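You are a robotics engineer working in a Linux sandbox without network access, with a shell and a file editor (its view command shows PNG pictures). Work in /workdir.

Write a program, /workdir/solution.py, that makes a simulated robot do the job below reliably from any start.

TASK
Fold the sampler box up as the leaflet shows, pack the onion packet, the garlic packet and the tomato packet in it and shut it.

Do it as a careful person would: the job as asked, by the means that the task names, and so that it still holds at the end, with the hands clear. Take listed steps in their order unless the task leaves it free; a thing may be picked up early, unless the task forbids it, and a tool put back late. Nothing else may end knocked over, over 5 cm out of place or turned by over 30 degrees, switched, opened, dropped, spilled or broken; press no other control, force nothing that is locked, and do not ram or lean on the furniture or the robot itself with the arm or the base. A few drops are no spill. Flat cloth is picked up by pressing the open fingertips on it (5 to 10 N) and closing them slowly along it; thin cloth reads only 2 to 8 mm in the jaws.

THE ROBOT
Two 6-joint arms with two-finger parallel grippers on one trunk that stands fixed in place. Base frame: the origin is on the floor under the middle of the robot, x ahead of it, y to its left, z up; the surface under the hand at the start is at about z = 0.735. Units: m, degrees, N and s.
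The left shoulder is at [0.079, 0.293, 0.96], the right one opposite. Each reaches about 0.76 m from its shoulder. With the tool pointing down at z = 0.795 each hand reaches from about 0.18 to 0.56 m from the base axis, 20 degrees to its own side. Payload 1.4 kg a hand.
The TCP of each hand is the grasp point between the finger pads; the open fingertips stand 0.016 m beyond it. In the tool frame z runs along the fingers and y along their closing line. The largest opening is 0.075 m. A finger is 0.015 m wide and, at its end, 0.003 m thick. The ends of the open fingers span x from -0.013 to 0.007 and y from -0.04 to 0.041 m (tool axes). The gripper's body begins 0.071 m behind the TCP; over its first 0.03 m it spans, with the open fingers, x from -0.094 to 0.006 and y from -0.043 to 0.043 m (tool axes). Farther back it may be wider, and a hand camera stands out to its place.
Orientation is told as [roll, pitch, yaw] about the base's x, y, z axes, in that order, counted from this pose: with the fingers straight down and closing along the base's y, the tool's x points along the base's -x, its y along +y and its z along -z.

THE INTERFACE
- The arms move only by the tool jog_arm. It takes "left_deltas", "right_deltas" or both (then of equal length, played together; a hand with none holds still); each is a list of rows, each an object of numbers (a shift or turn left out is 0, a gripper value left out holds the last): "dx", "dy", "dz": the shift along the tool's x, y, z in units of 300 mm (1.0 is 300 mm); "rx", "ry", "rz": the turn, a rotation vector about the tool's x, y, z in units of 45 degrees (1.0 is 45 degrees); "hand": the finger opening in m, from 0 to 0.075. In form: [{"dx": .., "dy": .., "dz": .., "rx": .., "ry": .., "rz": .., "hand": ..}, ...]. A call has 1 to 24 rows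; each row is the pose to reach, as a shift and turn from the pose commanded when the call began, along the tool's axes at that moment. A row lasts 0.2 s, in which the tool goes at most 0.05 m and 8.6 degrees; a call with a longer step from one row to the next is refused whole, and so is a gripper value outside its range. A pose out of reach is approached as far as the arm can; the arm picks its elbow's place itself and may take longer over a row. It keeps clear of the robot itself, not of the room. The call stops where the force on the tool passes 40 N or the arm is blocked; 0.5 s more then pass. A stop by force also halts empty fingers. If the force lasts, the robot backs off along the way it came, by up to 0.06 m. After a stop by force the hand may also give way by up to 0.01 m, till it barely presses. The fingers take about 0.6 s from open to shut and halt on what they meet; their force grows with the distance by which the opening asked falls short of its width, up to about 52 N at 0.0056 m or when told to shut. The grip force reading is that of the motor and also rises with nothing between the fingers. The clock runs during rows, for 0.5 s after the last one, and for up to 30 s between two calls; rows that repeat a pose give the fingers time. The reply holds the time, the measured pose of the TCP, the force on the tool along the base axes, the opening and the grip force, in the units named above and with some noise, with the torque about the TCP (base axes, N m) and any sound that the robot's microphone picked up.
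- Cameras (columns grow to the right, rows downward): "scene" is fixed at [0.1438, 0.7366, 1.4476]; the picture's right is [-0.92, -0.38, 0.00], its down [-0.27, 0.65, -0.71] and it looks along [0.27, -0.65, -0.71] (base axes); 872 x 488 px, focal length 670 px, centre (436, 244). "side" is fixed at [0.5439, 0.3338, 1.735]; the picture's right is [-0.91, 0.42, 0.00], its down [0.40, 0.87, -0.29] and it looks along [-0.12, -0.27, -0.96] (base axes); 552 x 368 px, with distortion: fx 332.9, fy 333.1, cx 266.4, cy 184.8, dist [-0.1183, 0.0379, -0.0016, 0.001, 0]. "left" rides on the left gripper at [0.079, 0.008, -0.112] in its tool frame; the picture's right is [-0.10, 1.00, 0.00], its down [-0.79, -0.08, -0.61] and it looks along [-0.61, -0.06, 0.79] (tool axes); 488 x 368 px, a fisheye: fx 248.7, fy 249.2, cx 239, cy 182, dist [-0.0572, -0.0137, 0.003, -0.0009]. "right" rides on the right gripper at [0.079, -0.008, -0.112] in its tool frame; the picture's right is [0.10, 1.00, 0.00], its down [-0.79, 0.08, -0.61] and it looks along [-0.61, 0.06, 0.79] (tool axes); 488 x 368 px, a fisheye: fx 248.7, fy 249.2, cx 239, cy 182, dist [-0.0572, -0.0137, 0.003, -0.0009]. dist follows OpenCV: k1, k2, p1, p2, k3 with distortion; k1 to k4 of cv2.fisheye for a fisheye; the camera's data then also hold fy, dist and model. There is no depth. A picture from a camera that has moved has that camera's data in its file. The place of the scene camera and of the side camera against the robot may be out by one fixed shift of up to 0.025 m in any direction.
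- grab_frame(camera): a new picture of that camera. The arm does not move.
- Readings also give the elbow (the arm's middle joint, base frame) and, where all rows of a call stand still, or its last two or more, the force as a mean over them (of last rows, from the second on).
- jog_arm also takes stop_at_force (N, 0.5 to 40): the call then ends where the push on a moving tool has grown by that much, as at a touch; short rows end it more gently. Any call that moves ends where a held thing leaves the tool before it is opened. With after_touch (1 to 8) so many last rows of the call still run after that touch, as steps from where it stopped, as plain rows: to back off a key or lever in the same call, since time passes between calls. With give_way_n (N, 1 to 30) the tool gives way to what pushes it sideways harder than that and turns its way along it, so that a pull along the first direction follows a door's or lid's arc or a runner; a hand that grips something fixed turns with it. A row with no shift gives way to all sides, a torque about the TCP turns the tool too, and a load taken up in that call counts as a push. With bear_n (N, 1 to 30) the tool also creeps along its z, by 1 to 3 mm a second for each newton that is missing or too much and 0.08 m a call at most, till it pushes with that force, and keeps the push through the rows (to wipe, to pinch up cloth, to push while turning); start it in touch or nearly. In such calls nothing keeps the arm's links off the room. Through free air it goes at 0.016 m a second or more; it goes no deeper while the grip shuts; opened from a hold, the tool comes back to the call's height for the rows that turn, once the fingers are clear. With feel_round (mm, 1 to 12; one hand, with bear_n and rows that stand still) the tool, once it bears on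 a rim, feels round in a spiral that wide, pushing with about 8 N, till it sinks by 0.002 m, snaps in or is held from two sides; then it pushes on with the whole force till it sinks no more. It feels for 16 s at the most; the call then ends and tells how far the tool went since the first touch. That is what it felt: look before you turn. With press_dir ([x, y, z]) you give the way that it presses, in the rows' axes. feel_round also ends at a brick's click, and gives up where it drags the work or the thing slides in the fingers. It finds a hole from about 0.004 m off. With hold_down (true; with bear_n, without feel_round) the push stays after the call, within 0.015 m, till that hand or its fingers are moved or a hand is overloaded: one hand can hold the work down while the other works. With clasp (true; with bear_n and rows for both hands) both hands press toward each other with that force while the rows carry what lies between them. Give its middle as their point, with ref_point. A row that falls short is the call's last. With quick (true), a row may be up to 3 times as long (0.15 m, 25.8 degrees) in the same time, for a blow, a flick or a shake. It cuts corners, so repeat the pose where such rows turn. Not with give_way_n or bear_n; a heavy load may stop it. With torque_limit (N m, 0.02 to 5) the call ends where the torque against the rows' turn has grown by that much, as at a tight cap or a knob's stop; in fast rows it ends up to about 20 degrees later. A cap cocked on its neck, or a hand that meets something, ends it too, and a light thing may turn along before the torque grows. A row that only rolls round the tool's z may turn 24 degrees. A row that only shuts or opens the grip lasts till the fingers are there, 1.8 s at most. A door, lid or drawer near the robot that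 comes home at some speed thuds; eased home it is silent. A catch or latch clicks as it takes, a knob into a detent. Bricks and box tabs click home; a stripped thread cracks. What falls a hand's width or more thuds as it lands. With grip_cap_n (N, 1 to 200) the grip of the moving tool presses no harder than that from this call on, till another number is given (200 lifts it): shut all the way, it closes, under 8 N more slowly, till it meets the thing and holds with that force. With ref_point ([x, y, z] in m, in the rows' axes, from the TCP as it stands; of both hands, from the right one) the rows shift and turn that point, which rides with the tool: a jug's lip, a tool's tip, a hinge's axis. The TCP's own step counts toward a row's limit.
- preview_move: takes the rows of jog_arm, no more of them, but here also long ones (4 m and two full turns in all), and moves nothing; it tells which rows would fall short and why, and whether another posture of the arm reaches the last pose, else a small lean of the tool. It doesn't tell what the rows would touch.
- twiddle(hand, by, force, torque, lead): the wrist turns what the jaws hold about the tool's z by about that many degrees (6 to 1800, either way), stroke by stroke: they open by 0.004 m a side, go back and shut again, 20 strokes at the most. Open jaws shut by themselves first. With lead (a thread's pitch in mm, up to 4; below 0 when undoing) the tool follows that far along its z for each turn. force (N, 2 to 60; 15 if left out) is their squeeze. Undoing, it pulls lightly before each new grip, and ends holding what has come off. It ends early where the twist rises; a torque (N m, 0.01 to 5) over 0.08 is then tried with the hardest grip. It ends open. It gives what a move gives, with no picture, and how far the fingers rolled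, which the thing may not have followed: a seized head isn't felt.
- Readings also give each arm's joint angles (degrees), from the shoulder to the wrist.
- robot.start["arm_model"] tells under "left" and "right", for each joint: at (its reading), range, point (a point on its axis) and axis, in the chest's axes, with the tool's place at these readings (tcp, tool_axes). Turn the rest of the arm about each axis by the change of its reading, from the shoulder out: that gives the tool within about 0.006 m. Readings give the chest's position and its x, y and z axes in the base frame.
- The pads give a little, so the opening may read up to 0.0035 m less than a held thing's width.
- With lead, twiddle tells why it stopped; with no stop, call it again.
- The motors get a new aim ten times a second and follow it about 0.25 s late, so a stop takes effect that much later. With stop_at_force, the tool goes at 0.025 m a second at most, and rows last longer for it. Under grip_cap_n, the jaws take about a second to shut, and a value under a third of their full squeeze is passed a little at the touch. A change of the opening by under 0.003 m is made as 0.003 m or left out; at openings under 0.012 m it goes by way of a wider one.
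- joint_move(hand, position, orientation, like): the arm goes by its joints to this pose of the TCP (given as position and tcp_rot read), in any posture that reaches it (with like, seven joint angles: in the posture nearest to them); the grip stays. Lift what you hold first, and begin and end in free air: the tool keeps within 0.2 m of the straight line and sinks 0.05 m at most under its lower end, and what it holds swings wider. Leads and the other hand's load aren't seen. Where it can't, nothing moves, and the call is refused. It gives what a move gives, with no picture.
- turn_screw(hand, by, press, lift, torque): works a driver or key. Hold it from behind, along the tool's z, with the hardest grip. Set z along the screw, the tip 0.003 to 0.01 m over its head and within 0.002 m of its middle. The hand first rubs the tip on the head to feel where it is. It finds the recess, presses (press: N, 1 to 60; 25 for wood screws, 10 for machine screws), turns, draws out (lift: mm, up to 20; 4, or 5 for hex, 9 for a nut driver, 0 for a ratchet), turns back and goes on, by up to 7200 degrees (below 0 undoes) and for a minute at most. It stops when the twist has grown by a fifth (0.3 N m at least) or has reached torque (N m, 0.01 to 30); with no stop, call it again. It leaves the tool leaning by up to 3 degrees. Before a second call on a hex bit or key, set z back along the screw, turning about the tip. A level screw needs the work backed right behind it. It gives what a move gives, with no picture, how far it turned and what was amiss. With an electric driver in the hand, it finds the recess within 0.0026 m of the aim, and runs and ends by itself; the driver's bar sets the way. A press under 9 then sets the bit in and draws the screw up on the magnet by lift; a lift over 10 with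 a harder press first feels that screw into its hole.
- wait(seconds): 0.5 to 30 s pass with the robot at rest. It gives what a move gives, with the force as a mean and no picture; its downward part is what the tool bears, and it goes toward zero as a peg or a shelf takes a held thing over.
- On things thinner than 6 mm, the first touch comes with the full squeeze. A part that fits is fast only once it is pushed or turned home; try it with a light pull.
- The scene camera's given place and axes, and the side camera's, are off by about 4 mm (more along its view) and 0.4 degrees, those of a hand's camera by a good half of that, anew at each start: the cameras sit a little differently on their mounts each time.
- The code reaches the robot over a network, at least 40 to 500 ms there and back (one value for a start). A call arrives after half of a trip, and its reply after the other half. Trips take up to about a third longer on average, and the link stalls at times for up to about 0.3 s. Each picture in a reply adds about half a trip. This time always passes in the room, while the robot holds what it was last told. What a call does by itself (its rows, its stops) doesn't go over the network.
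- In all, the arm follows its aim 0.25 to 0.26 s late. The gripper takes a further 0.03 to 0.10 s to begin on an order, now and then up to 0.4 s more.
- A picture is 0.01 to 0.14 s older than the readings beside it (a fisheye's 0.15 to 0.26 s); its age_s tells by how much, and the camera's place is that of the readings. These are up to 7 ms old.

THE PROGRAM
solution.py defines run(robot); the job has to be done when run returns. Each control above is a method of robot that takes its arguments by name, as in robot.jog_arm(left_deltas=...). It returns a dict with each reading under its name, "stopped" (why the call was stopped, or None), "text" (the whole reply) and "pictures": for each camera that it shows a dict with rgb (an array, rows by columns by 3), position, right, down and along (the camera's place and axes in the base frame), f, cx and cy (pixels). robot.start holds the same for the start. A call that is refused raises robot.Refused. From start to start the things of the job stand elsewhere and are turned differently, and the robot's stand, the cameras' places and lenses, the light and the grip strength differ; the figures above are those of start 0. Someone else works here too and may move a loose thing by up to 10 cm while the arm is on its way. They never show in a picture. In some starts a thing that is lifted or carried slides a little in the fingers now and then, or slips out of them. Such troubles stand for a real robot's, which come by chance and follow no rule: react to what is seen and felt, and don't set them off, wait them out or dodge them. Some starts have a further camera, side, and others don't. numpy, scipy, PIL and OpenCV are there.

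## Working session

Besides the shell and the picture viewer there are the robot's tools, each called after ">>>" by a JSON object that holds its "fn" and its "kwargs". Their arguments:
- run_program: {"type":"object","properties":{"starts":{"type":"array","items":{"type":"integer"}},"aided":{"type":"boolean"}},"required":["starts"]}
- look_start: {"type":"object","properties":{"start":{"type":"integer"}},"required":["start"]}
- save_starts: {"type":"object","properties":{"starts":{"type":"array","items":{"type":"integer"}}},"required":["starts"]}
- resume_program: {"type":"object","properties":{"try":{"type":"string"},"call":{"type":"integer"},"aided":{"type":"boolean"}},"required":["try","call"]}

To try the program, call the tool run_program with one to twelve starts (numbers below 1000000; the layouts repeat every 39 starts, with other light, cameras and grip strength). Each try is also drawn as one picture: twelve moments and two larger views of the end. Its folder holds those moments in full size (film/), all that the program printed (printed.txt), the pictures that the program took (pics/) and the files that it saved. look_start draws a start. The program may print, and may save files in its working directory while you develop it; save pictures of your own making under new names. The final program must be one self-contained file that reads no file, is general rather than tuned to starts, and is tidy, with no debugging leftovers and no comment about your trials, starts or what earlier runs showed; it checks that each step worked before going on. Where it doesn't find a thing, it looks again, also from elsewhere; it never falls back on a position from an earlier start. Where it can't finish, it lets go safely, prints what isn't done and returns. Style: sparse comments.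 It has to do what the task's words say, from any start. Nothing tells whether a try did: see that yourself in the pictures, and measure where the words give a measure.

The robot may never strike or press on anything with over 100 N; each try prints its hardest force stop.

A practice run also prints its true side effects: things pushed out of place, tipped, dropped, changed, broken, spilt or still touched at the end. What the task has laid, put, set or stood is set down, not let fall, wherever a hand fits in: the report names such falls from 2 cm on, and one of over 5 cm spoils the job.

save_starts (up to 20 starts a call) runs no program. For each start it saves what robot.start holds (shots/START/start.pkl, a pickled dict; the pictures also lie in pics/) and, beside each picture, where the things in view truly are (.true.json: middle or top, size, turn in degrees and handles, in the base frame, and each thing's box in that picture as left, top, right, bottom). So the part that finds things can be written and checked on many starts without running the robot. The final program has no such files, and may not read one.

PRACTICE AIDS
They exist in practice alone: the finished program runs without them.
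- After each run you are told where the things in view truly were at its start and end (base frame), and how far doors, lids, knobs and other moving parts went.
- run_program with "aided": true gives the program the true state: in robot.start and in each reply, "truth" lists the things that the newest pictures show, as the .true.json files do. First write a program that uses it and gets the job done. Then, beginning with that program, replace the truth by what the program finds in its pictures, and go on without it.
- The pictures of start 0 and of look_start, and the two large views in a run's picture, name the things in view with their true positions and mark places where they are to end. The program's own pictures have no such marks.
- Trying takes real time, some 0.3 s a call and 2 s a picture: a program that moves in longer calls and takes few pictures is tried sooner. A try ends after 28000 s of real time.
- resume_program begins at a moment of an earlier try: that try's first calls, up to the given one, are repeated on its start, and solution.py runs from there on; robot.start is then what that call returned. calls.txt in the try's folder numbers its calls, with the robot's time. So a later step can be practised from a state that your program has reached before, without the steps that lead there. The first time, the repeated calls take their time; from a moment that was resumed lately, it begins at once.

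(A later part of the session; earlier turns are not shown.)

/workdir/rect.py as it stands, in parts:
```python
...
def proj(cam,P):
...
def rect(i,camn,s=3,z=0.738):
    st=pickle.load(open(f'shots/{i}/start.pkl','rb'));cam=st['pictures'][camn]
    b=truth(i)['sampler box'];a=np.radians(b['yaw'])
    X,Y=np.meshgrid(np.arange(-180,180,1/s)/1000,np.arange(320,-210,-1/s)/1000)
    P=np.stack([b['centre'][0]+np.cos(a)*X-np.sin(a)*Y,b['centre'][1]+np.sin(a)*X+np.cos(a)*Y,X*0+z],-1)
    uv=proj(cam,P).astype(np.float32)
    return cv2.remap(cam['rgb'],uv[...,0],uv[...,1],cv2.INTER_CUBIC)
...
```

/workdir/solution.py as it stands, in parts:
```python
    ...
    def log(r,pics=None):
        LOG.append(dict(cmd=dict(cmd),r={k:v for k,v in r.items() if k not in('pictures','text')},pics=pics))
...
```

```bash
cd /workdir; ls runs/004_start4; cat > dev/kin0.py <<'E'
import numpy as np,pickle
from scipy.spatial.transform import Rotation as Ro
np.set_printoptions(precision=2,suppress=True,linewidth=170)
R0=np.diag([-1.,1,-1])
def ori(rpy): return Ro.from_euler('xyz',rpy,degrees=True).as_matrix()@R0
J=[0,1,3,4,5,6]
class K:
    def __init__(s,st,h):
        m=st['arm_model'][h];c=np.array(st['chest position'])
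        s.at=np.radians(m['at'])[J];s.pt=np.array(m['point'])[J]+c;a=np.array(m['axis'])[J];s.ax=a/np.linalg.norm(a,axis=1)[:,None]
        s.p=np.array(m['tcp'])+c;s.R=Ro.from_matrix(np.array(m['tool_axes']).T).as_matrix()
    def fk(s,q):
        R=np.eye(3);t=np.zeros(3);A=[];P=[]
        for i in range(6):
            A.append(R@s.ax[i]);P.append(R@s.pt[i]+t)
            Ri=Ro.from_rotvec(s.ax[i]*(q[i]-s.at[i])).as_matrix()
            t=t+R@(s.pt[i]-Ri@s.pt[i]);R=R@Ri
        p=R@s.p+t;A=np.array(A)
        return p,R@s.R,np.vstack([np.cross(A,p-np.array(P)).T,A.T])
    def ik(s,p,R,q):
        q=q.copy()
        for i in range(30):
            pp,RR,Jm=s.fk(q);e=np.r_[p-pp,Ro.from_matrix(R@RR.T).as_rotvec()]
            if np.abs(e).max()<1e-6:break
            q+=np.linalg.solve(Jm,e)
        return q
if __name__=='__main__':
  st,L=pickle.load(open('runs/004_start4/log.pkl','rb'))
  import cv2
  for h in ('left','right'):
    k=K(st,h);E=[];D=[];T=[];Q=[]
    for l in L:
        r=l['r'];q=np.radians(r[h+'_joint angles'])[J]
        p,R,Jm=k.fk(q);pr=np.array(r[h+'_position']);Rr=ori(r[h+'_tcp_rot'])
        E.append(np.r_[(p-pr)*1000,Ro.from_matrix(R@Rr.T).as_rotvec(degrees=True)])
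        qm=k.ik(pr,Rr,q);qc=k.ik(*l['cmd'][h],q)
        D.append(np.degrees(qc-qm));T.append(Jm.T@np.r_[r[h+'_mean force'],r[h+'_wrist_torque']]);Q.append(np.degrees(qc))
    E=np.array(E);D=np.array(D);T=np.array(T);Q=np.array(Q)
    print(h,'fk err',E.mean(0),E.std(0))
    for i in range(1,14): print(Q[i]-Q[i-1],D[i],T[i])
    for j in range(6):
        c=np.polyfit(np.radians(D[:,j]),T[:,j],1);print(j,c,np.corrcoef(D[:,j],T[:,j])[0,1])
    big=np.abs(np.diff(Q,axis=0))>4
    for j in range(6):
        s=np.sign(np.diff(Q,axis=0))[:,j];d=D[1:,j]
        print(j,[ (round(d[big[:,j]&(s==x)].mean(),2),round(d[big[:,j]&(s==x)].std(),2)) for x in (1,-1)])
E
python3 dev/kin0.py | sed 's/np.float64//g'
```

```text
calls.txt
film
film.png
log.pkl
pics
printed.txt
solution.py
left fk err [ 0.24 -0.06 -0.21 -0.01 -0.01  0.  ] [0.23 0.22 0.21 0.04 0.05 0.05]
[-12.24  -5.81  33.24 -47.56  20.15 -32.72] [-0.5  -0.85  0.65 -0.83  0.76 -0.58] [ 0.54 -0.24 -1.4  -0.88 -0.44  0.13]
[ 0.53 -0.28  1.57 -1.1   0.18  0.53] [ 0.1  -0.89  0.4  -0.64  0.93  0.03] [ 0.52 -0.22 -1.58 -1.   -0.41  0.07]
[ 0.72 -0.99  1.25 -0.    0.24  0.72] [ 0.4  -1.07  0.58 -0.49  0.92  0.65] [ 0.22 -0.26 -1.64 -1.05 -0.24 -0.02]
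[ 4.41 -2.55  3.47  0.71  1.43  4.48] [ 0.29 -0.99  0.69  0.16  0.87  0.84] [ 0.16 -0.17 -1.47 -0.99 -0.21 -0.06]
[  5.2    2.4  -22.99  42.59 -14.19 -21.68] [ 0.45  0.65 -0.71  0.33 -0.53 -0.44] [-0.57  0.5   1.83  1.12  0.21  0.16]
[ 1.37  0.66 -0.62  0.14 -0.1   1.38] [ 0.27  0.78 -0.89  0.38 -0.54  0.47] [-0.44  0.63  2.08  1.26  0.2  -0.02]
[-1.62 -0.03 -0.61  0.42  0.11 -1.63] [-0.39  0.81 -1.08  0.47 -0.42 -0.69] [-0.09  0.63  2.01  1.18 -0.12  0.23]
[ 0.92  1.4  -3.57  2.29 -0.06  0.93] [ 0.19  0.9  -0.84  0.48 -0.5   0.2 ] [-0.39  0.56  1.91  1.16  0.11  0.05]
[  2.03 -27.97  31.21 -28.09   6.28  14.58] [ 0.35 -0.66  0.86 -0.96  0.77  0.61] [ 0.01 -0.43 -1.48 -0.83  0.07 -0.16]
[-0.7  -2.49  1.23  1.1  -0.25 -0.67] [-0.08 -0.65  0.7   0.26  0.56  0.05] [ 0.24 -0.51 -1.6  -0.99 -0.1  -0.03]
[ 1.03 -0.43 -1.28  1.95  0.37  0.99] [ 0.29 -0.78 -0.48  0.57  0.74  0.45] [-0.28  0.4   0.32 -0.18  0.08 -0.08]
[-2.26  1.48  0.33 -2.33 -0.81 -2.17] [-0.32  0.54 -0.09 -0.98 -0.05 -0.71] [ 0.2   0.18  0.57  0.47 -0.21  0.11]
[ -8.61  32.23 -14.31  -3.17 -29.8  -16.97] [-0.07  0.85 -1.01  0.14 -0.61 -0.31] [ 0.38  0.61  1.89  1.2  -0.14  0.22]
0 [-37.92   0.08] -0.7167420229298206
1 [19.6   0.14] 0.5140876255231231
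2 [-105.31   -0.03] -0.9344986005013639
3 [24.52  0.27] 0.24962423722059845
4 [-4.81 -0.01] -0.3218615662826972
5 [-7.55  0.02] -0.6441848818506992
0 [((0.28), (0.15)), ((-0.24), (0.15))]
1 [((0.99), (0.25)), ((-0.99), (0.26))]
2 [((0.78), (0.13)), ((-1.1), (0.28))]
3 [((0.57), (0.29)), ((-0.81), (0.14))]
4 [((0.7), (0.16)), ((-0.73), (0.12))]
5 [((0.72), (0.16)), ((-0.6), (0.18))]
right fk err [ 0.2   0.09 -0.25  0.01 -0.01  0.01] [0.22 0.22 0.23 0.04 0.05 0.05]
[  9.97  25.42 -25.82   1.95  23.58 -22.02] [ 0.39  0.92 -0.79  0.29  0.8  -0.42] [-0.96  1.    2.36  1.69  0.    0.04]
[-0.32  1.09 -1.38  0.15  0.01 -0.35] [ 0.15  1.17 -0.87  0.4   0.78 -0.46] [-0.73  0.83  2.51  1.93 -0.05  0.03]
[ 1.23  0.73 -3.18  2.98 -0.04  1.34] [ 0.3   1.08 -0.78  0.57  0.77  0.69] [-1.03  0.99  2.61  2.03  0.09 -0.1 ]
[ 0.43 -0.47  0.42  0.23 -0.02  0.47] [ 0.37  0.67 -0.39  0.53  0.66  0.54] [-0.74  0.77  1.77  1.29  0.02 -0.07]
[ -8.51  -3.25  17.19 -11.11 -30.02 -12.24] [-0.17 -1.02  0.58 -0.73 -0.57 -0.57] [ 0.02 -0.58 -1.78 -1.27  0.01  0.04]
[-0.02  0.58 -0.   -0.57  0.   -0.02] [-0.19 -0.38  0.4  -0.38 -0.57 -0.58] [ 0.03 -0.67 -1.51 -0.96  0.01  0.03]
[ 1.14 -0.19  1.37 -1.31 -0.1   1.14] [ 0.38 -0.6   0.4  -0.38 -0.56  0.39] [-0.3  -0.63 -1.5  -0.99  0.18 -0.07]
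[-1.21 -0.66  1.85 -1.05  0.1  -1.21] [-0.3  -1.24  0.75 -0.58 -0.45 -0.6 ] [ 0.01 -0.52 -1.75 -1.25  0.02  0.04]
[ 11.54 -18.7    5.17  -6.04  20.9   -6.74] [ 0.28 -1.05  0.83 -0.87  0.73 -0.63] [ 0.32 -0.63 -2.14 -1.49 -0.1  -0.06]
[-0.99  1.5   0.66 -2.41 -0.25 -0.98] [-0.26  0.38  0.47 -0.67  0.53 -0.61] [ 0.43 -0.85 -1.36 -0.67 -0.12  0.  ]
[-1.67 -0.79  3.49 -3.1  -0.43 -1.66] [-0.2  -0.36  0.37 -0.67  0.07 -0.68] [ 0.52 -0.65 -1.63 -1.   -0.17  0.02]
[ 0.42  0.18 -1.18  1.1   0.11  0.42] [ 0.05 -0.23 -0.71  0.36  0.17 -0.32] [-0.11  0.71  0.76  0.26 -0.12  0.07]
[-11.86   2.2   -3.74   8.64 -26.38 -10.  ] [-0.23  0.96 -0.9   0.78 -0.74 -0.68] [ 0.36  0.81  2.25  1.5  -0.04  0.19]
0 [-35.74  -0.01] -0.6094325541519594
1 [19.9   0.13] 0.5485607322013905
2 [-109.12   -0.28] -0.8876676628125776
3 [38.76  0.16] 0.4037366315516273
4 [ 1.44 -0.02] 0.12483155049626898
5 [-7.    0.01] -0.6910873994775256
0 [((0.28), (0.14)), ((-0.25), (0.09))]
1 [((1.1), (0.23)), ((-1.16), (0.21))]
2 [((0.63), (0.32)), ((-1.16), (0.33))]
3 [((0.84), (0.23)), ((-0.74), (0.32))]
4 [((0.6), (0.15)), ((-0.6), (0.12))]
5 [((0.63), (0.15)), ((-0.57), (0.13))]
```

```bash
cd /workdir/dev; cat > kin1.py <<'E'
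from kin0 import *
st,L=pickle.load(open('../runs/004_start4/log.pkl','rb'))
for h in ('left','right'):
    k=K(st,h);X={m:[] for m in range(4)};Y=[];YT=[];XT=[]
    for l in L:
        r=l['r'];q=np.radians(r[h+'_joint angles'])[J]
        pr=np.array(r[h+'_position']);Rr=ori(r[h+'_tcp_rot'])
        qm=k.ik(pr,Rr,q);qc=k.ik(*l['cmd'][h],q);p,R,Jm=k.fk(qm);d=qc-qm
        X[0].append(-np.linalg.inv(Jm.T)[:3]*d);X[1].append(-np.linalg.pinv(Jm[:3].T)*d)
        XT.append(-np.linalg.inv(Jm.T)[3:]*d)
        Y.append(r[h+'_mean force']);YT.append(r[h+'_wrist_torque'])
    for m in (0,1):
        A=np.vstack(X[m]);y=np.hstack(Y);c=np.linalg.lstsq(A,y,rcond=None)[0];print(h,m,c,(A@c-y).std(),y.std())
    A=np.vstack(XT);y=np.hstack(YT);c=np.linalg.lstsq(A,y,rcond=None)[0];print(h,'T',c,(A@c-y).std(),y.std())
E
python3 kin1.py
```

```text
left 0 [35.29 41.88 36.42  3.43  9.12  4.76] 0.819095165160729 2.969650338655868
left 1 [ 44.5   24.19 162.19  13.32   5.55  51.67] 1.2160761623682477 2.969650338655868
left T [-5.49  0.08 -0.03  3.52  4.8   4.32] 0.03027157006688625 0.06273453532363973
right 0 [29.99 49.89 27.73  4.23  4.    7.99] 0.9413113377948042 3.1939454740890314
right 1 [ 54.99  29.36 172.57  16.13  -9.62 -62.72] 1.6258342063214357 3.1939454740890314
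right T [-8.42  0.45 -0.82  3.97  5.66  4.08] 0.032439876067456276 0.0642337997841224
```

```bash
cd /workdir; cat > dev/templ.py <<'E'
import sys;sys.path.insert(0,'/workdir')
from rect import *
def ch(im):
    f=im.astype(np.float32)+1;return (f[...,0]-f[...,2])/f.sum(-1)
def mask(im):
    c=ch(im);m=np.median(c[500:700,250:470]);t=np.median(np.r_[c[100:900,10:30].ravel(),c[100:900,-30:-10].ravel()])
    return np.clip((c-t)/(m-t),0,1)
ref=mask(rect(6,'scene',2));Hs=[];ims=[];vs=[]
for i in range(39):
    im=rect(i,'scene',2);m=mask(im)
    ok=(im.max(-1)>70).astype(np.uint8);ok=cv2.erode(ok,np.ones((15,15)))
    H=np.eye(3,dtype=np.float32)
    try:
        for s in (21,9,3):
            cc,H=cv2.findTransformECC(cv2.GaussianBlur(ref,(0,0),s/2),cv2.GaussianBlur(m,(0,0),s/2),H,cv2.MOTION_HOMOGRAPHY,(3,40,1e-5),ok,1)
    except cv2.error: continue
    if cc<.95: continue
    Hs.append(H);ims.append(im);vs.append(ok)
C=np.float32([[[100,100],[620,100],[620,960],[100,960],[360,640]]])
P=np.array([cv2.perspectiveTransform(C,H)[0] for H in Hs]);print(len(Hs),np.round((P-C).std(0)/2,1),np.round((P-P.mean(0))[:,4]/2))
G=cv2.findHomography(P.mean(0),C[0])[0]
S=np.diag([.5,.5,1])
A=[];
for H,im,ok in zip(Hs,ims,vs):
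    w=cv2.warpPerspective(im,H@G@S,(1440,2120),flags=cv2.INTER_CUBIC|cv2.WARP_INVERSE_MAP).astype(np.float32)
    w*=np.array([190,150,105])/np.median(w[1000:1400,500:940].reshape(-1,3),0)
    A.append(np.clip(w,0,255).astype(np.uint8))
T=np.median(np.array(A),0).astype(np.uint8);cv2.imwrite('pics/templ.png',T[...,::-1])
m=(ch(T)>(np.median(ch(T)[1000:1400,500:940])+np.median(ch(T)[200:1800,20:60]))/2).astype(np.uint8)
cs,_=cv2.findContours(m,cv2.RETR_LIST,cv2.CHAIN_APPROX_NONE)
for c in sorted(cs,key=cv2.contourArea)[::-1][:3]:
    a=cv2.approxPolyDP(c,2.5,True)[:,0];print([(round(u/4-180,1),round(320-v/4,1)) for u,v in a.tolist()])
g=T.astype(float).mean(-1)
from scipy.signal import find_peaks
p=g[:,660:780].mean(1);print('y creases',320-find_peaks(-p,prominence=5)[0]/4)
p=g[1150:1400].mean(0);print('x',find_peaks(-p,prominence=5)[0]/4-180)
p=g[450:650].mean(0);print('x lid',find_peaks(-p,prominence=5)[0]/4-180)
p=g[:,1170:1250].mean(1);print('y ears',320-find_peaks(-p,prominence=5)[0]/4)
cv2.imwrite('pics/r.png',cv2.resize(T,None,fx=.5,fy=.5,interpolation=cv2.INTER_AREA)[...,::-1])
E
python3 dev/templ.py | tr -d '\n' | cut -c1-3000
```

```text
37 [[ 9.4 13. ] [10.3 13.1] [ 8.9 11.8] [ 7.9 12.1] [ 8.7 12. ]] [[ -4. -12.] [ -2. -13.] [ 11.  20.] [ -5.  -5.] [ -7.  -2.] [  0. -23.] [ -3.  -8.] [  4.  11.] [  2.   4.] [ -8. -15.] [ -2.  15.] [  8.  -7.] [ -4.  -8.] [ -6.   3.] [ 16.   8.] [ 20.  -0.] [-10.   3.] [ 13. -18.] [  8.  18.] [  1.   6.] [-10.  -5.] [ -3.   8.] [-20.  -5.] [ -3.   1.] [ -4. -13.] [  3. -16.] [  6.   5.] [-12.   7.] [ -4.   5.] [-10.  15.] [ 20.  19.] [ -8.  16.] [  5. -14.] [  4.   8.] [ -4. -18.] [ -3. -11.] [  7.  19.]][(82.0, 286.8), (79.0, 287.8), (68.0, 288.0), (62.0, 287.2), (58.8, 288.0), (53.5, 287.2), (-9.0, 287.8), (-21.2, 287.0), (-65.0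, 287.8), (-69.0, 287.0), (-71.5, 285.0), (-80.8, 253.0), (-83.5, 248.8), (-85.8, 248.5), (-87.8, 247.0), (-89.2, 241.0), (-92.5, 239.0), (-114.5, 231.0), (-126.2, 225.2), (-127.2, 222.0), (-127.2, 206.8), (-126.5, 203.0), (-127.0, 170.8), (-126.0, 165.8), (-117.0, 148.8), (-112.2, 141.5), (-106.5, 135.8), (-106.2, 134.2), (-98.2, 127.5), (-89.8, 125.2), (-88.2, 123.8), (-88.0, 121.8), (-89.0, 119.5), (-92.0, 118.0), (-92.2, 118.8), (-92.2, 116.8), (-94.0, 115.8), (-95.0, 121.0), (-98.0, 122.8), (-126.8, 122.0), (-131.0, 115.5), (-137.5, 101.8), (-137.2, 70.5), (-139.2, 66.0), (-138.5, 64.8), (-139.5, 61.2), (-139.8, 42.8), (-139.0, 24.5), (-139.8, 14.2), (-139.0, 4.5), (-139.8, -55.5), (-139.0, -65.5), (-137.2, -71.5), (-137.8, -103.8), (-136.5, -109.2), (-132.8, -114.8), (-129.2, -123.2), (-127.8, -124.2), (-128.5, -124.8), (-126.2, -126.2), (-125.2, -125.8), (-125.0, -126.8), (-97.8, -126.8), (-95.0, -124.8), (-94.0, -118.5), (-89.8, -119.5), (-88.8, -121.2), (-89.2, -126.2), (-88.0, -132.2), (-88.2, -136.2), (-87.5, -136.8), (-86.8, -161.5), (-86.0, -162.0), (-86.8, -164.0), (-85.2, -168.5), (-85.0, -167.8), (-81.2, -169.8), (-77.2, -170.0), (-76.2, -169.8), (-76.8, -169.0), (-66.5, -169.5), (-65.0, -171.2), (-57.0, -173.0), (-55.0, -172.0), (-54.2, -173.0), (-48.2, -173.2), (-42.0, -172.2), (-37.5, -172.5), (-36.8, -173.5), (-35.8, -172.5), (-31.2, -172.2), (-32.2, -171.8), (-30.0, -170.2), (-28.8, -171.0), (-29.2, -170.5), (-27.8, -169.8), (-27.2, -170.8), (-26.5, -169.8), (-19.8, -169.0), (-10.0, -169.0), (-9.2, -169.8), (-7.0, -169.0), (-5.2, -170.2), (-2.0, -170.0), (-1.8, -169.2), (0.5, -170.0), (6.0, -169.5), (6.8, -170.2), (9.2, -169.2), (20.0, -170.5), (23.0, -169.2), (24.5, -169.8), (24.5, -170.8), (25.8, -170.2), (25.5, -169.0), (29.5, -170.8), (33.5, -169.5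), (38.8, -170.8), (40.8, -170.2), (46.5, -173.0), (47.0, -172.0), (48.2, -173.2), (68.0, -172.8), (69.5, -173.5), (70.8, -172.2), (71.5, -172.8), (71.0, -173.8), (81.5, -170.0), (81.0, -169.0), (86.0, -169.8), (97.0, -169.2), (98.8, -166.0), (98.2, -164.0), (99.2, -160.5), (99.8, -144.2), (101.0, -136.0), (100.5, -132.5), (101.5, -128.0), (101.0, -122.5), (102.0, -119.2), (103.8, -117.5), (105.0, -118.5), (105.5, -117.8), (106.5, -121.5), (105.8, -122.5), (106.8, -121.5), (107.0, -124.5), (110.5, -126.0), (110.2, -126.8), (136.8, -127.0), (139.5, -126.
```

View /workdir/pics/r.png

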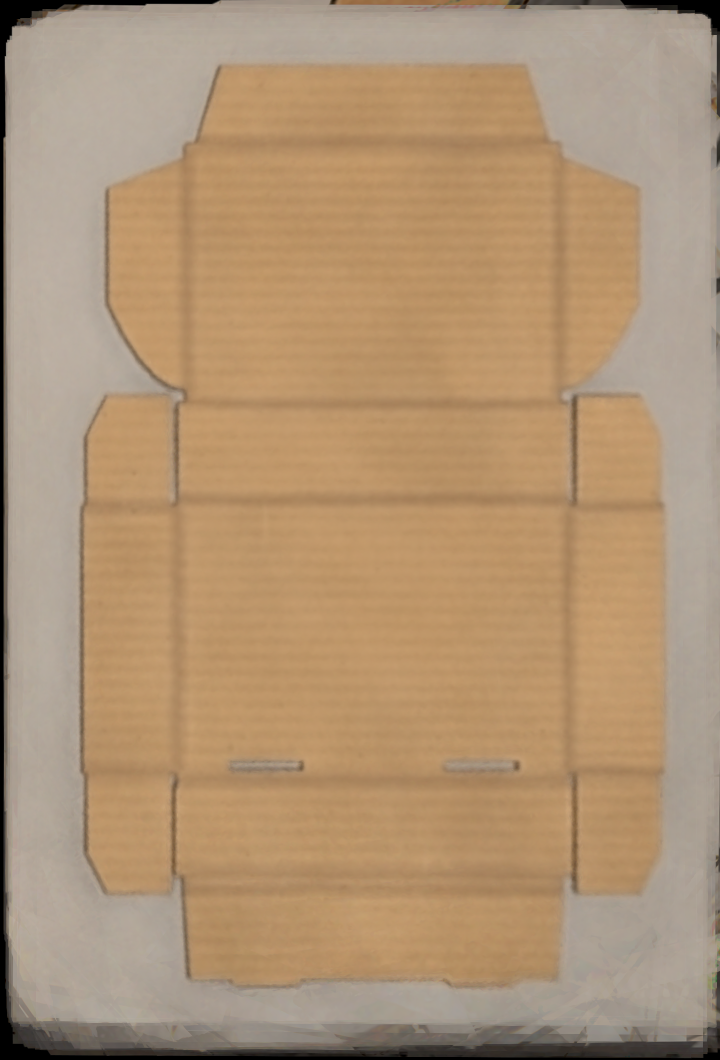

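```bash
cd /workdir/dev; cat > v0.py <<'E'
import sys;sys.path.insert(0,'/workdir')
from rect import proj,truth
from kin0 import *
import cv2
from scipy.ndimage import map_coordinates
half=[(76,282.5),(86.5,244),(92.3,244),(92.3,237),(131,221),(131,165),(122,147),(112,135),(103,127),(92.3,122),(92.3,116),(99.5,119),(131,119),(141.5,99),(141.5,66),(143.5,66),(143.5,-66),(141.5,-66),(141.5,-105),(131,-125),(99.5,-125),(93.5,-120),(91,-168),(69,-168),(69,-171),(36,-171),(36,-168)]
OUT=np.array(half+[(-x,y) for x,y in half[::-1]])/1000
def samples():
    P=[];N=[]
    for a,b in zip(OUT,np.roll(OUT,-1,0)):
        L=np.linalg.norm(b-a)
        if L<.012: continue
        n=int(L/.005);t=(b-a)/L
        for s in np.linspace(.003,L-.003,n): P.append(a+t*s);N.append([-t[1],t[0]])
    P=np.array(P);N=np.array(N)
    return np.c_[P,np.full(len(P),.0015)],np.c_[N,np.zeros(len(P))]
SP,SN=samples()
def fit(cam,R,t,show=None):
    f=cv2.GaussianBlur(cam['rgb'].astype(np.float32),(0,0),.7)+4;c=(f[...,0]-f[...,2])/f.sum(-1);g=f.mean(-1)
    C=np.array(cam['position'])
    for rad in (30,20,12,8,5,3,3):
        P=SP@R.T+t;N=SN@R.T
        v=C-P;P=P-np.where((N*v).sum(1)>0,.003,0)[:,None]*R[:,2]
        u=proj(cam,P);T=np.cross(N,R[:,2]);d=proj(cam,P+T*1e-3)-u;n=np.c_[-d[:,1],d[:,0]];n/=np.linalg.norm(n,axis=1)[:,None]
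        n*=np.sign(((proj(cam,P+N*1e-3)-u)*n).sum(1))[:,None]
        s=np.arange(-rad-2,rad+2.1,.5);q=u[:,None]+s[None,:,None]*n[:,None]
        pr=map_coordinates(c,[q[...,1],q[...,0]],order=1);gg=map_coordinates(g,[q[...,1],q[...,0]],order=1)
        e=(pr[:,:-4]-pr[:,4:])*(np.minimum(gg[:,:-4],gg[:,4:])>60);k=e.argmax(1);st=e.max(1);off=s[2:-2][k]
        ok=st>.05
        def res(x):
            Q=(P-t)@Ro.from_rotvec(x[3:]).as_matrix().T+t+x[:3];return ((proj(cam,Q)-u)*n).sum(1)
        Jm=np.array([res(np.eye(6)[i]*1e-4)/1e-4 for i in range(6)]).T
        w=ok*1.
        for it in range(8):
            x=np.linalg.solve(Jm.T@(Jm*w[:,None])+np.diag([1e3]*3+[1e2]*3),Jm.T@(w*off));r=off-Jm@x;w=ok/(1+(r/max(.6,rad/6))**2)**2
        R=Ro.from_rotvec(x[3:]).as_matrix()@R;t=t+x[:3]
    if show is not None:
        im=cv2.resize(cam['rgb'],None,fx=2,fy=2)
        for a,o in zip(u,w): cv2.circle(im,tuple((a*2+.5).astype(int)),1,(0,255,0) if o>.3 else (255,0,0),-1)
        show.append(im)
    return R,t,(w>.3).sum(),np.sqrt((w*r*r).sum()/w.sum()),w,r
if __name__=='__main__':
    st,L=pickle.load(open('../runs/004_start4/log.pkl','rb'))
    Rb=Ro.from_euler('z',-103.2,degrees=True).as_matrix();tb=np.array([.3763,.1662,.7365]);sh=[];out=[]
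    for h in ('left','right'):
      for l in L:
        if not l['pics']: continue
        cam=l['pics'][h];R,t,n,e,w,r=fit(cam,Rb,tb,sh)
        dR=Rb@R.T;p=np.array(l['r'][h+'_position']);pt=dR@(p-t)+tb
        print(h,n,round(e,2),(pt-p)*1000,Ro.from_matrix(dR).as_rotvec(degrees=True),np.array(l['r'][h+'_joint angles'])[J].round())
    cv2.imwrite('../pics/r.png',np.hstack([sh[1],sh[2]])[...,::-1])
E
python3 v0.py
```

```text
left 141 0.16 [ 1.44 -2.11  1.76] [ 0.21 -2.1   1.25] [ 14.  14. 133.  14. 109.  -7.]
left 144 0.19 [ 3.65 -1.8  -0.97] [ 0.83 -2.36  1.11] [ 24.  11. 118.  55.  98. -23.]
left 199 0.18 [ 2.56 -1.66  1.89] [ 0.1  -2.01  1.43] [ 26. -14. 143.  30. 103.  -9.]
left 145 0.21 [ 1.31 -2.53 -1.07] [ 1.08 -1.33  1.1 ] [ 16.  16. 131.  27.  74. -26.]
left 158 0.16 [ 1.3  -3.82 -0.39] [ 0.64 -1.12  1.3 ] [  7.  24. 108.  37.  78. -35.]
left 169 0.17 [ 2.54 -1.84 -3.14] [ 1.51 -1.62  0.95] [ 16.  26.  97.  64.  73. -23.]
left 176 0.18 [ 3.63 -1.27  0.77] [ 0.81 -0.91  1.59] [ 14.   0. 130.  23.  79.  33.]
left 156 0.14 [ 0.82 -2.43 -0.39] [ 0.67 -1.54  1.47] [ 14.  31.  87.  56.  88. -32.]
left 176 0.19 [ 2.81 -1.45 -0.34] [ 0.81 -1.22  1.51] [ 22.  11. 122.  30.  76.  -8.]
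left 173 0.16 [ 1.9  -2.3   2.25] [ 0.09 -1.83  1.15] [ 24.  -1. 128.  28. 102.  34.]
left 163 0.18 [ 2.16 -0.42 -0.33] [ 1.12 -1.62  1.21] [ 10.  18. 114.  40.  91.  28.]
left 169 0.21 [ 3.88 -0.83 -2.84] [ 1.4  -1.22  0.92] [  0.  30. 104.  48.  80.   3.]
left 211 0.17 [ 2.93 -0.99  0.6 ] [ 0.19 -2.23  1.32] [ 24.  -3. 133.  42. 109. -15.]
left 178 0.14 [ 1.02 -1.99  1.13] [ 0.84 -1.7   1.3 ] [ 16.  10. 113.  40.  93.  21.]
left 172 0.17 [ 1.77 -2.97 -0.68] [ 1.01 -1.43  1.21] [ 15.  15. 110.  46.  79. -17.]
left 154 0.19 [ 1.26 -1.61  0.14] [ 0.69 -1.28  1.49] [17. 25. 97. 42. 82.  5.]
left 125 0.2 [ 3.01 -2.59 -2.68] [ 1.11 -1.92  1.2 ] [ 22.  34. 102.  48.  81. -26.]
left 162 0.17 [ 1.99 -3.54 -2.29] [ 1.27 -2.05  0.78] [17. 37. 81. 67. 90. 17.]
left 171 0.19 [ 1.45 -3.07 -1.97] [ 1.14 -1.56  0.94] [12. 32. 90. 61. 93. -3.]
left 130 0.16 [ 2.52 -0.76  0.09] [ 0.85 -1.79  0.99] [  8.  20. 118.  34. 102.  12.]
left 147 0.16 [ 2.13 -1.12  1.94] [ 0.5  -1.41  1.93] [ 17.  23. 117.  13.  89.  12.]
left 180 0.16 [ 1.3  -2.8  -2.04] [ 1.41 -1.22  0.87] [  9.  19. 107.  55.  73. -35.]
left 179 0.14 [1.15 0.18 1.05] [ 0.77 -1.14  1.29] [ -1.  -9. 138.  31.  82.  15.]
left 165 0.16 [ 1.05 -2.7   0.79] [ 0.48 -1.38  1.66] [ 20.  21. 101.  39.  84.  -5.]
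right 135 0.14 [-4.42 -5.22 -0.02] [-0.28  0.14 -0.6 ] [ 35.  43.  76.  62. 113.   4.]
right 151 0.15 [-2.92 -3.92 -1.28] [-0.33  0.01 -0.02] [28. 43. 88. 55. 84. -7.]
right 224 0.2 [-4.81 -6.02 -2.52] [-0.57  0.17 -0.47] [ 40.  24.  96.  46. 104. -13.]
right 206 0.17 [-4.89 -5.21 -1.31] [-0.37 -0.06 -0.2 ] [ 26.  26.  97.  49.  78. -26.]
right 104 0.2 [-2.91 -5.94 -1.98] [-0.55  0.2  -0.3 ] [ 40.  18. 120.  34.  96. -19.]
right 160 0.17 [-3.23 -1.97 -1.63] [-0.03 -0.2  -0.06] [34. 33. 86. 69. 96. -4.]
right 196 0.15 [-5.07 -3.85 -2.46] [-0.45 -0.08  0.01] [ 30.  24. 106.  45.  76.   8.]
right 145 0.15 [ 0.42 -3.94  2.45] [-0.37  0.3  -0.21] [ 39.  38.  86.  71. 100.  30.]
right 228 0.16 [-5.32 -4.85 -4.23] [-0.67 -0.13 -0.04] [ 40.  -0. 135.  18.  92.  13.]
right 196 0.14 [-6.3  -4.83 -2.31] [-0.42  0.06 -0.18] [ 26.  18. 127.  10.  87. -10.]
right 159 0.19 [-3.29 -6.11 -1.98] [-0.39  0.11 -0.32] [ 37.  32. 104.  36.  95.  -0.]
right 177 0.12 [-2.19 -3.18 -1.55] [-0.36  0.1  -0.29] [ 44.  26.  98.  62. 106.  34.]
right 183 0.15 [-4.31 -2.96 -0.05] [-0.4   0.18  0.02] [32. 28. 96. 56. 97. 20.]
right 121 0.16 [-1.18 -3.09 -1.11] [-0.09 -0.24  0.08] [ 23.  44.  82.  67.  72. -17.]
right 184 0.17 [-4.19 -5.52 -2.63] [-0.49  0.22 -0.35] [ 38.  26. 113.  32. 103.   9.]
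right 166 0.11 [-7.35 -4.31 -0.62] [-0.27  0.05 -0.36] [ 17.  33. 100.  33.  80.   0.]
right 167 0.16 [-1.7  -3.57 -0.27] [-0.19  0.09 -0.29] [ 34.  29. 100.  59.  94.  21.]
right 233 0.15 [-5.93 -4.61 -3.07] [-0.37 -0.01 -0.15] [ 24.  14. 124.  20.  71.  -2.]
right 192 0.16 [-4.79 -4.8  -3.5 ] [-0.23 -0.02 -0.02] [ 23.   6. 122.  39.  69. -25.]
right 123 0.19 [-0.49 -4.97 -1.26] [-0.04 -0.26 -0.27] [ 27.  38.  89.  61.  73. -12.]
right 104 0.13 [-0.67 -5.08 -1.65] [-0.05 -0.34 -0.33] [ 30.  38.  77.  78.  76. -25.]
right 235 0.14 [-4.83 -6.03 -3.01] [-0.46  0.13 -0.25] [ 34.  18. 103.  42.  91.  -1.]
right 154 0.12 [-3.93 -4.31 -1.97] [-0.35  0.14 -0.38] [ 39.  21. 106.  48. 110.  18.]
right 102 0.15 [-4.2  -1.69 -1.7 ] [-0.24 -0.26 -0.14] [30. 59. 55. 68. 99. 28.]
```

View /workdir/pics/r.png

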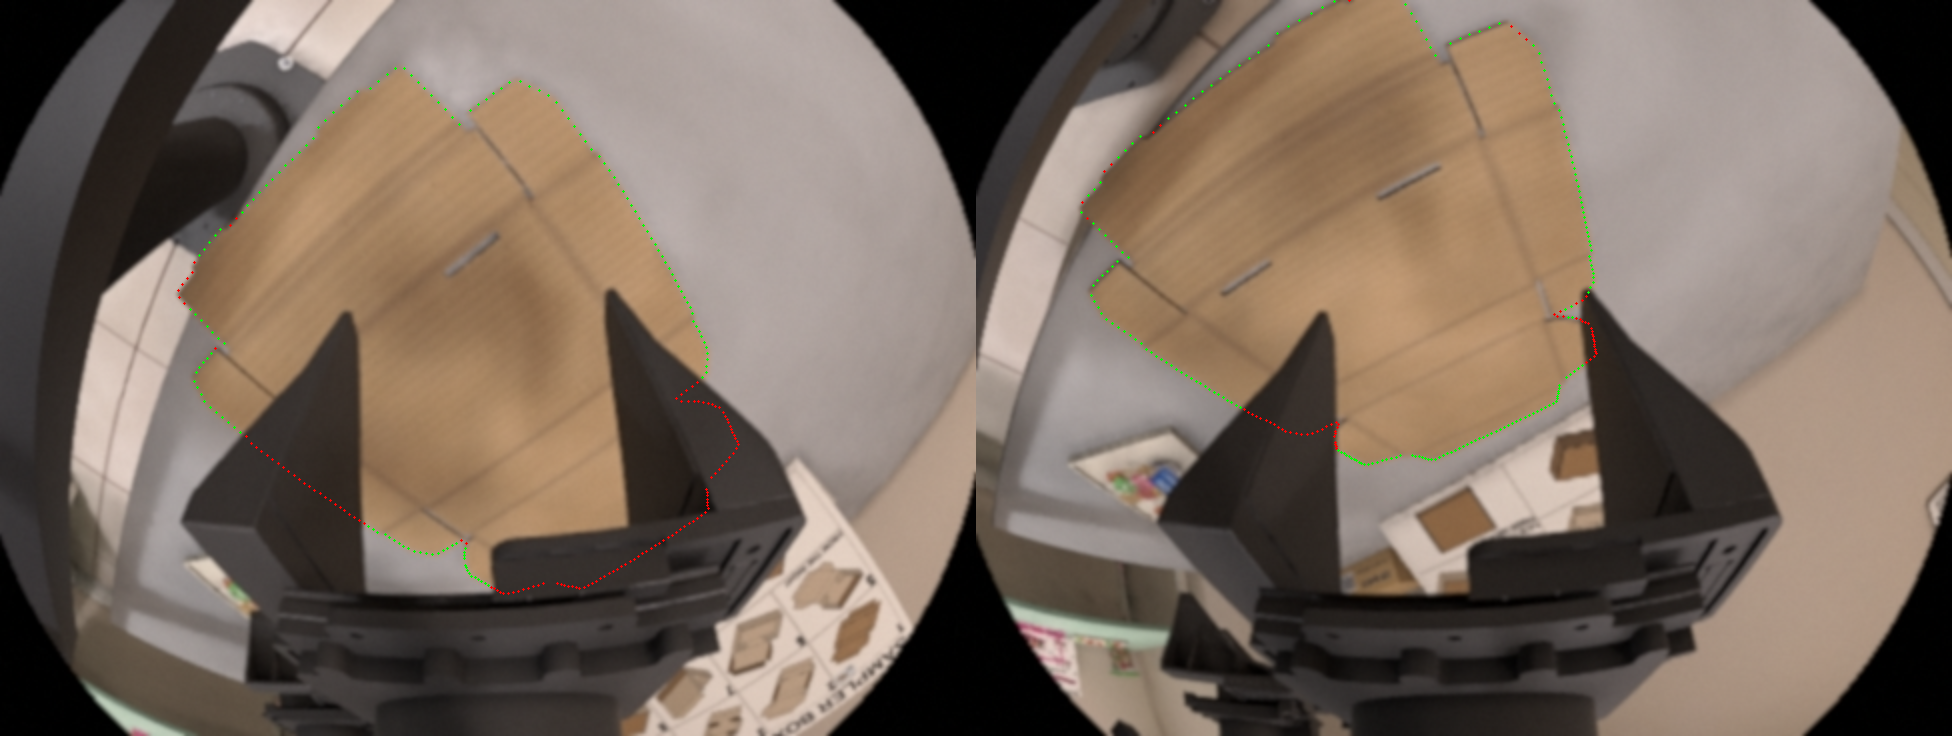

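```bash
cd /workdir/dev; cat > cal0.py <<'E'
from v0 import *
st,L=pickle.load(open('../runs/004_start4/log.pkl','rb'))
Rb=Ro.from_euler('z',-103.2,degrees=True).as_matrix();tb=np.array([.3763,.1662,.7365])
def skew(v): return np.array([[0,-v[2],v[1]],[v[2],0,-v[0]],[-v[1],v[0],0]])
for h in ('left','right'):
    k=K(st,h);rows=[]
    for l in L:
        if not l['pics']: continue
        cam=l['pics'][h];R,t,n,e,w,r=fit(cam,Rb,tb)
        dR=Rb@R.T;p=np.array(l['r'][h+'_position']);pt=dR@(p-t)+tb;Rr=ori(l['r'][h+'_tcp_rot'])
        q=k.ik(p,Rr,np.radians(l['r'][h+'_joint angles'])[J]);qc=k.ik(*l['cmd'][h],q);Jm=k.fk(q)[2]
        y=np.r_[pt-p,Ro.from_matrix(dR).as_rotvec()]
        com=Rr@[-.044,0,-.13];g=(Jm[:3]-skew(com)@Jm[3:]).T@[0,0,-1]
        Tm=np.block([[Rr,np.zeros((3,3))],[np.zeros((3,3)),Rr]])
        Bx=np.array([[1,0,0,0,0,0],[0,1,0,0,0,0],np.r_[np.cross([0,0,1],p-tb),0,0,1]]).T
        rows.append(dict(y=y,off=Jm,g=Jm*g,b=Jm*np.tanh((qc-q)/.004),gs=Jm*np.tanh(g/.01),cam=Tm,box=Bx,sc=Jm*(q-k.at)))
    W=np.array([1,1,1,.15,.15,.15])
    for keys in (['off'],['off','cam'],['off','cam','g'],['off','cam','b'],['off','cam','sc'],['off','cam','g','gs'],['off','cam','g','b','gs','box']):
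        A=np.vstack([np.hstack([r[x] for x in keys])*W[:,None] for r in rows]);y=np.hstack([r['y']*W for r in rows])
        c=np.linalg.solve(A.T@A+1e-4*np.eye(A.shape[1]),A.T@y);e=((A@c-y).reshape(-1,6)/W).std(0)
        print(h,keys,e[:3]*1000,np.degrees(e[3:]))
    for i,x in enumerate(keys): print('  ',x,np.degrees(c[6*i:6*i+6]))
E
python3 cal0.py
```

```text
left ['off'] [1.   1.   0.95] [0.22 0.14 0.17]
left ['off', 'cam'] [0.98 0.81 0.87] [0.19 0.14 0.18]
left ['off', 'cam', 'g'] [0.98 0.76 0.6 ] [0.19 0.15 0.18]
left ['off', 'cam', 'b'] [0.82 0.61 0.87] [0.17 0.12 0.09]
left ['off', 'cam', 'sc'] [0.98 0.77 0.53] [0.18 0.17 0.15]
left ['off', 'cam', 'g', 'gs'] [0.86 0.75 0.55] [0.19 0.15 0.18]
left ['off', 'cam', 'g', 'b', 'gs', 'box'] [0.6  0.39 0.36] [0.16 0.11 0.07]
   off [ 0.3  -0.37  0.05 -0.97  1.47  0.79]
   cam [-0.08  0.02  0.13 -0.07 -0.16 -0.79]
   g [ 0.    1.58 -0.98  1.38 -0.12 -0.  ]
   b [-0.2  -0.04 -0.02 -0.06 -0.1  -0.09]
   gs [ 0.   -0.37  0.05  0.22  0.02 -0.17]
   box [-0.27 -0.13 -0.23]
right ['off'] [1.65 1.09 0.99] [0.16 0.19 0.17]
right ['off', 'cam'] [1.38 0.85 1.04] [0.14 0.17 0.17]
right ['off', 'cam', 'g'] [1.   0.83 0.98] [0.11 0.2  0.17]
right ['off', 'cam', 'b'] [1.14 0.46 0.93] [0.12 0.15 0.12]
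right ['off', 'cam', 'sc'] [1.14 0.77 1.05] [0.11 0.16 0.17]
right ['off', 'cam', 'g', 'gs'] [0.99 0.79 0.96] [0.1  0.2  0.17]
right ['off', 'cam', 'g', 'b', 'gs', 'box'] [0.78 0.42 0.88] [0.09 0.16 0.12]
   off [-0.26  0.04 -0.12 -0.51  0.11 -0.18]
   cam [ 0.07 -0.02 -0.13  0.14 -0.2  -0.18]
   g [ 0.   -0.14  4.74 -2.35  0.26 -0.  ]
   b [-0.21 -0.09 -0.03 -0.05  0.01 -0.01]
   gs [ 0.    0.04 -0.12  0.17  0.11 -0.08]
   box [ 0.01 -0.01 -0.25]
```

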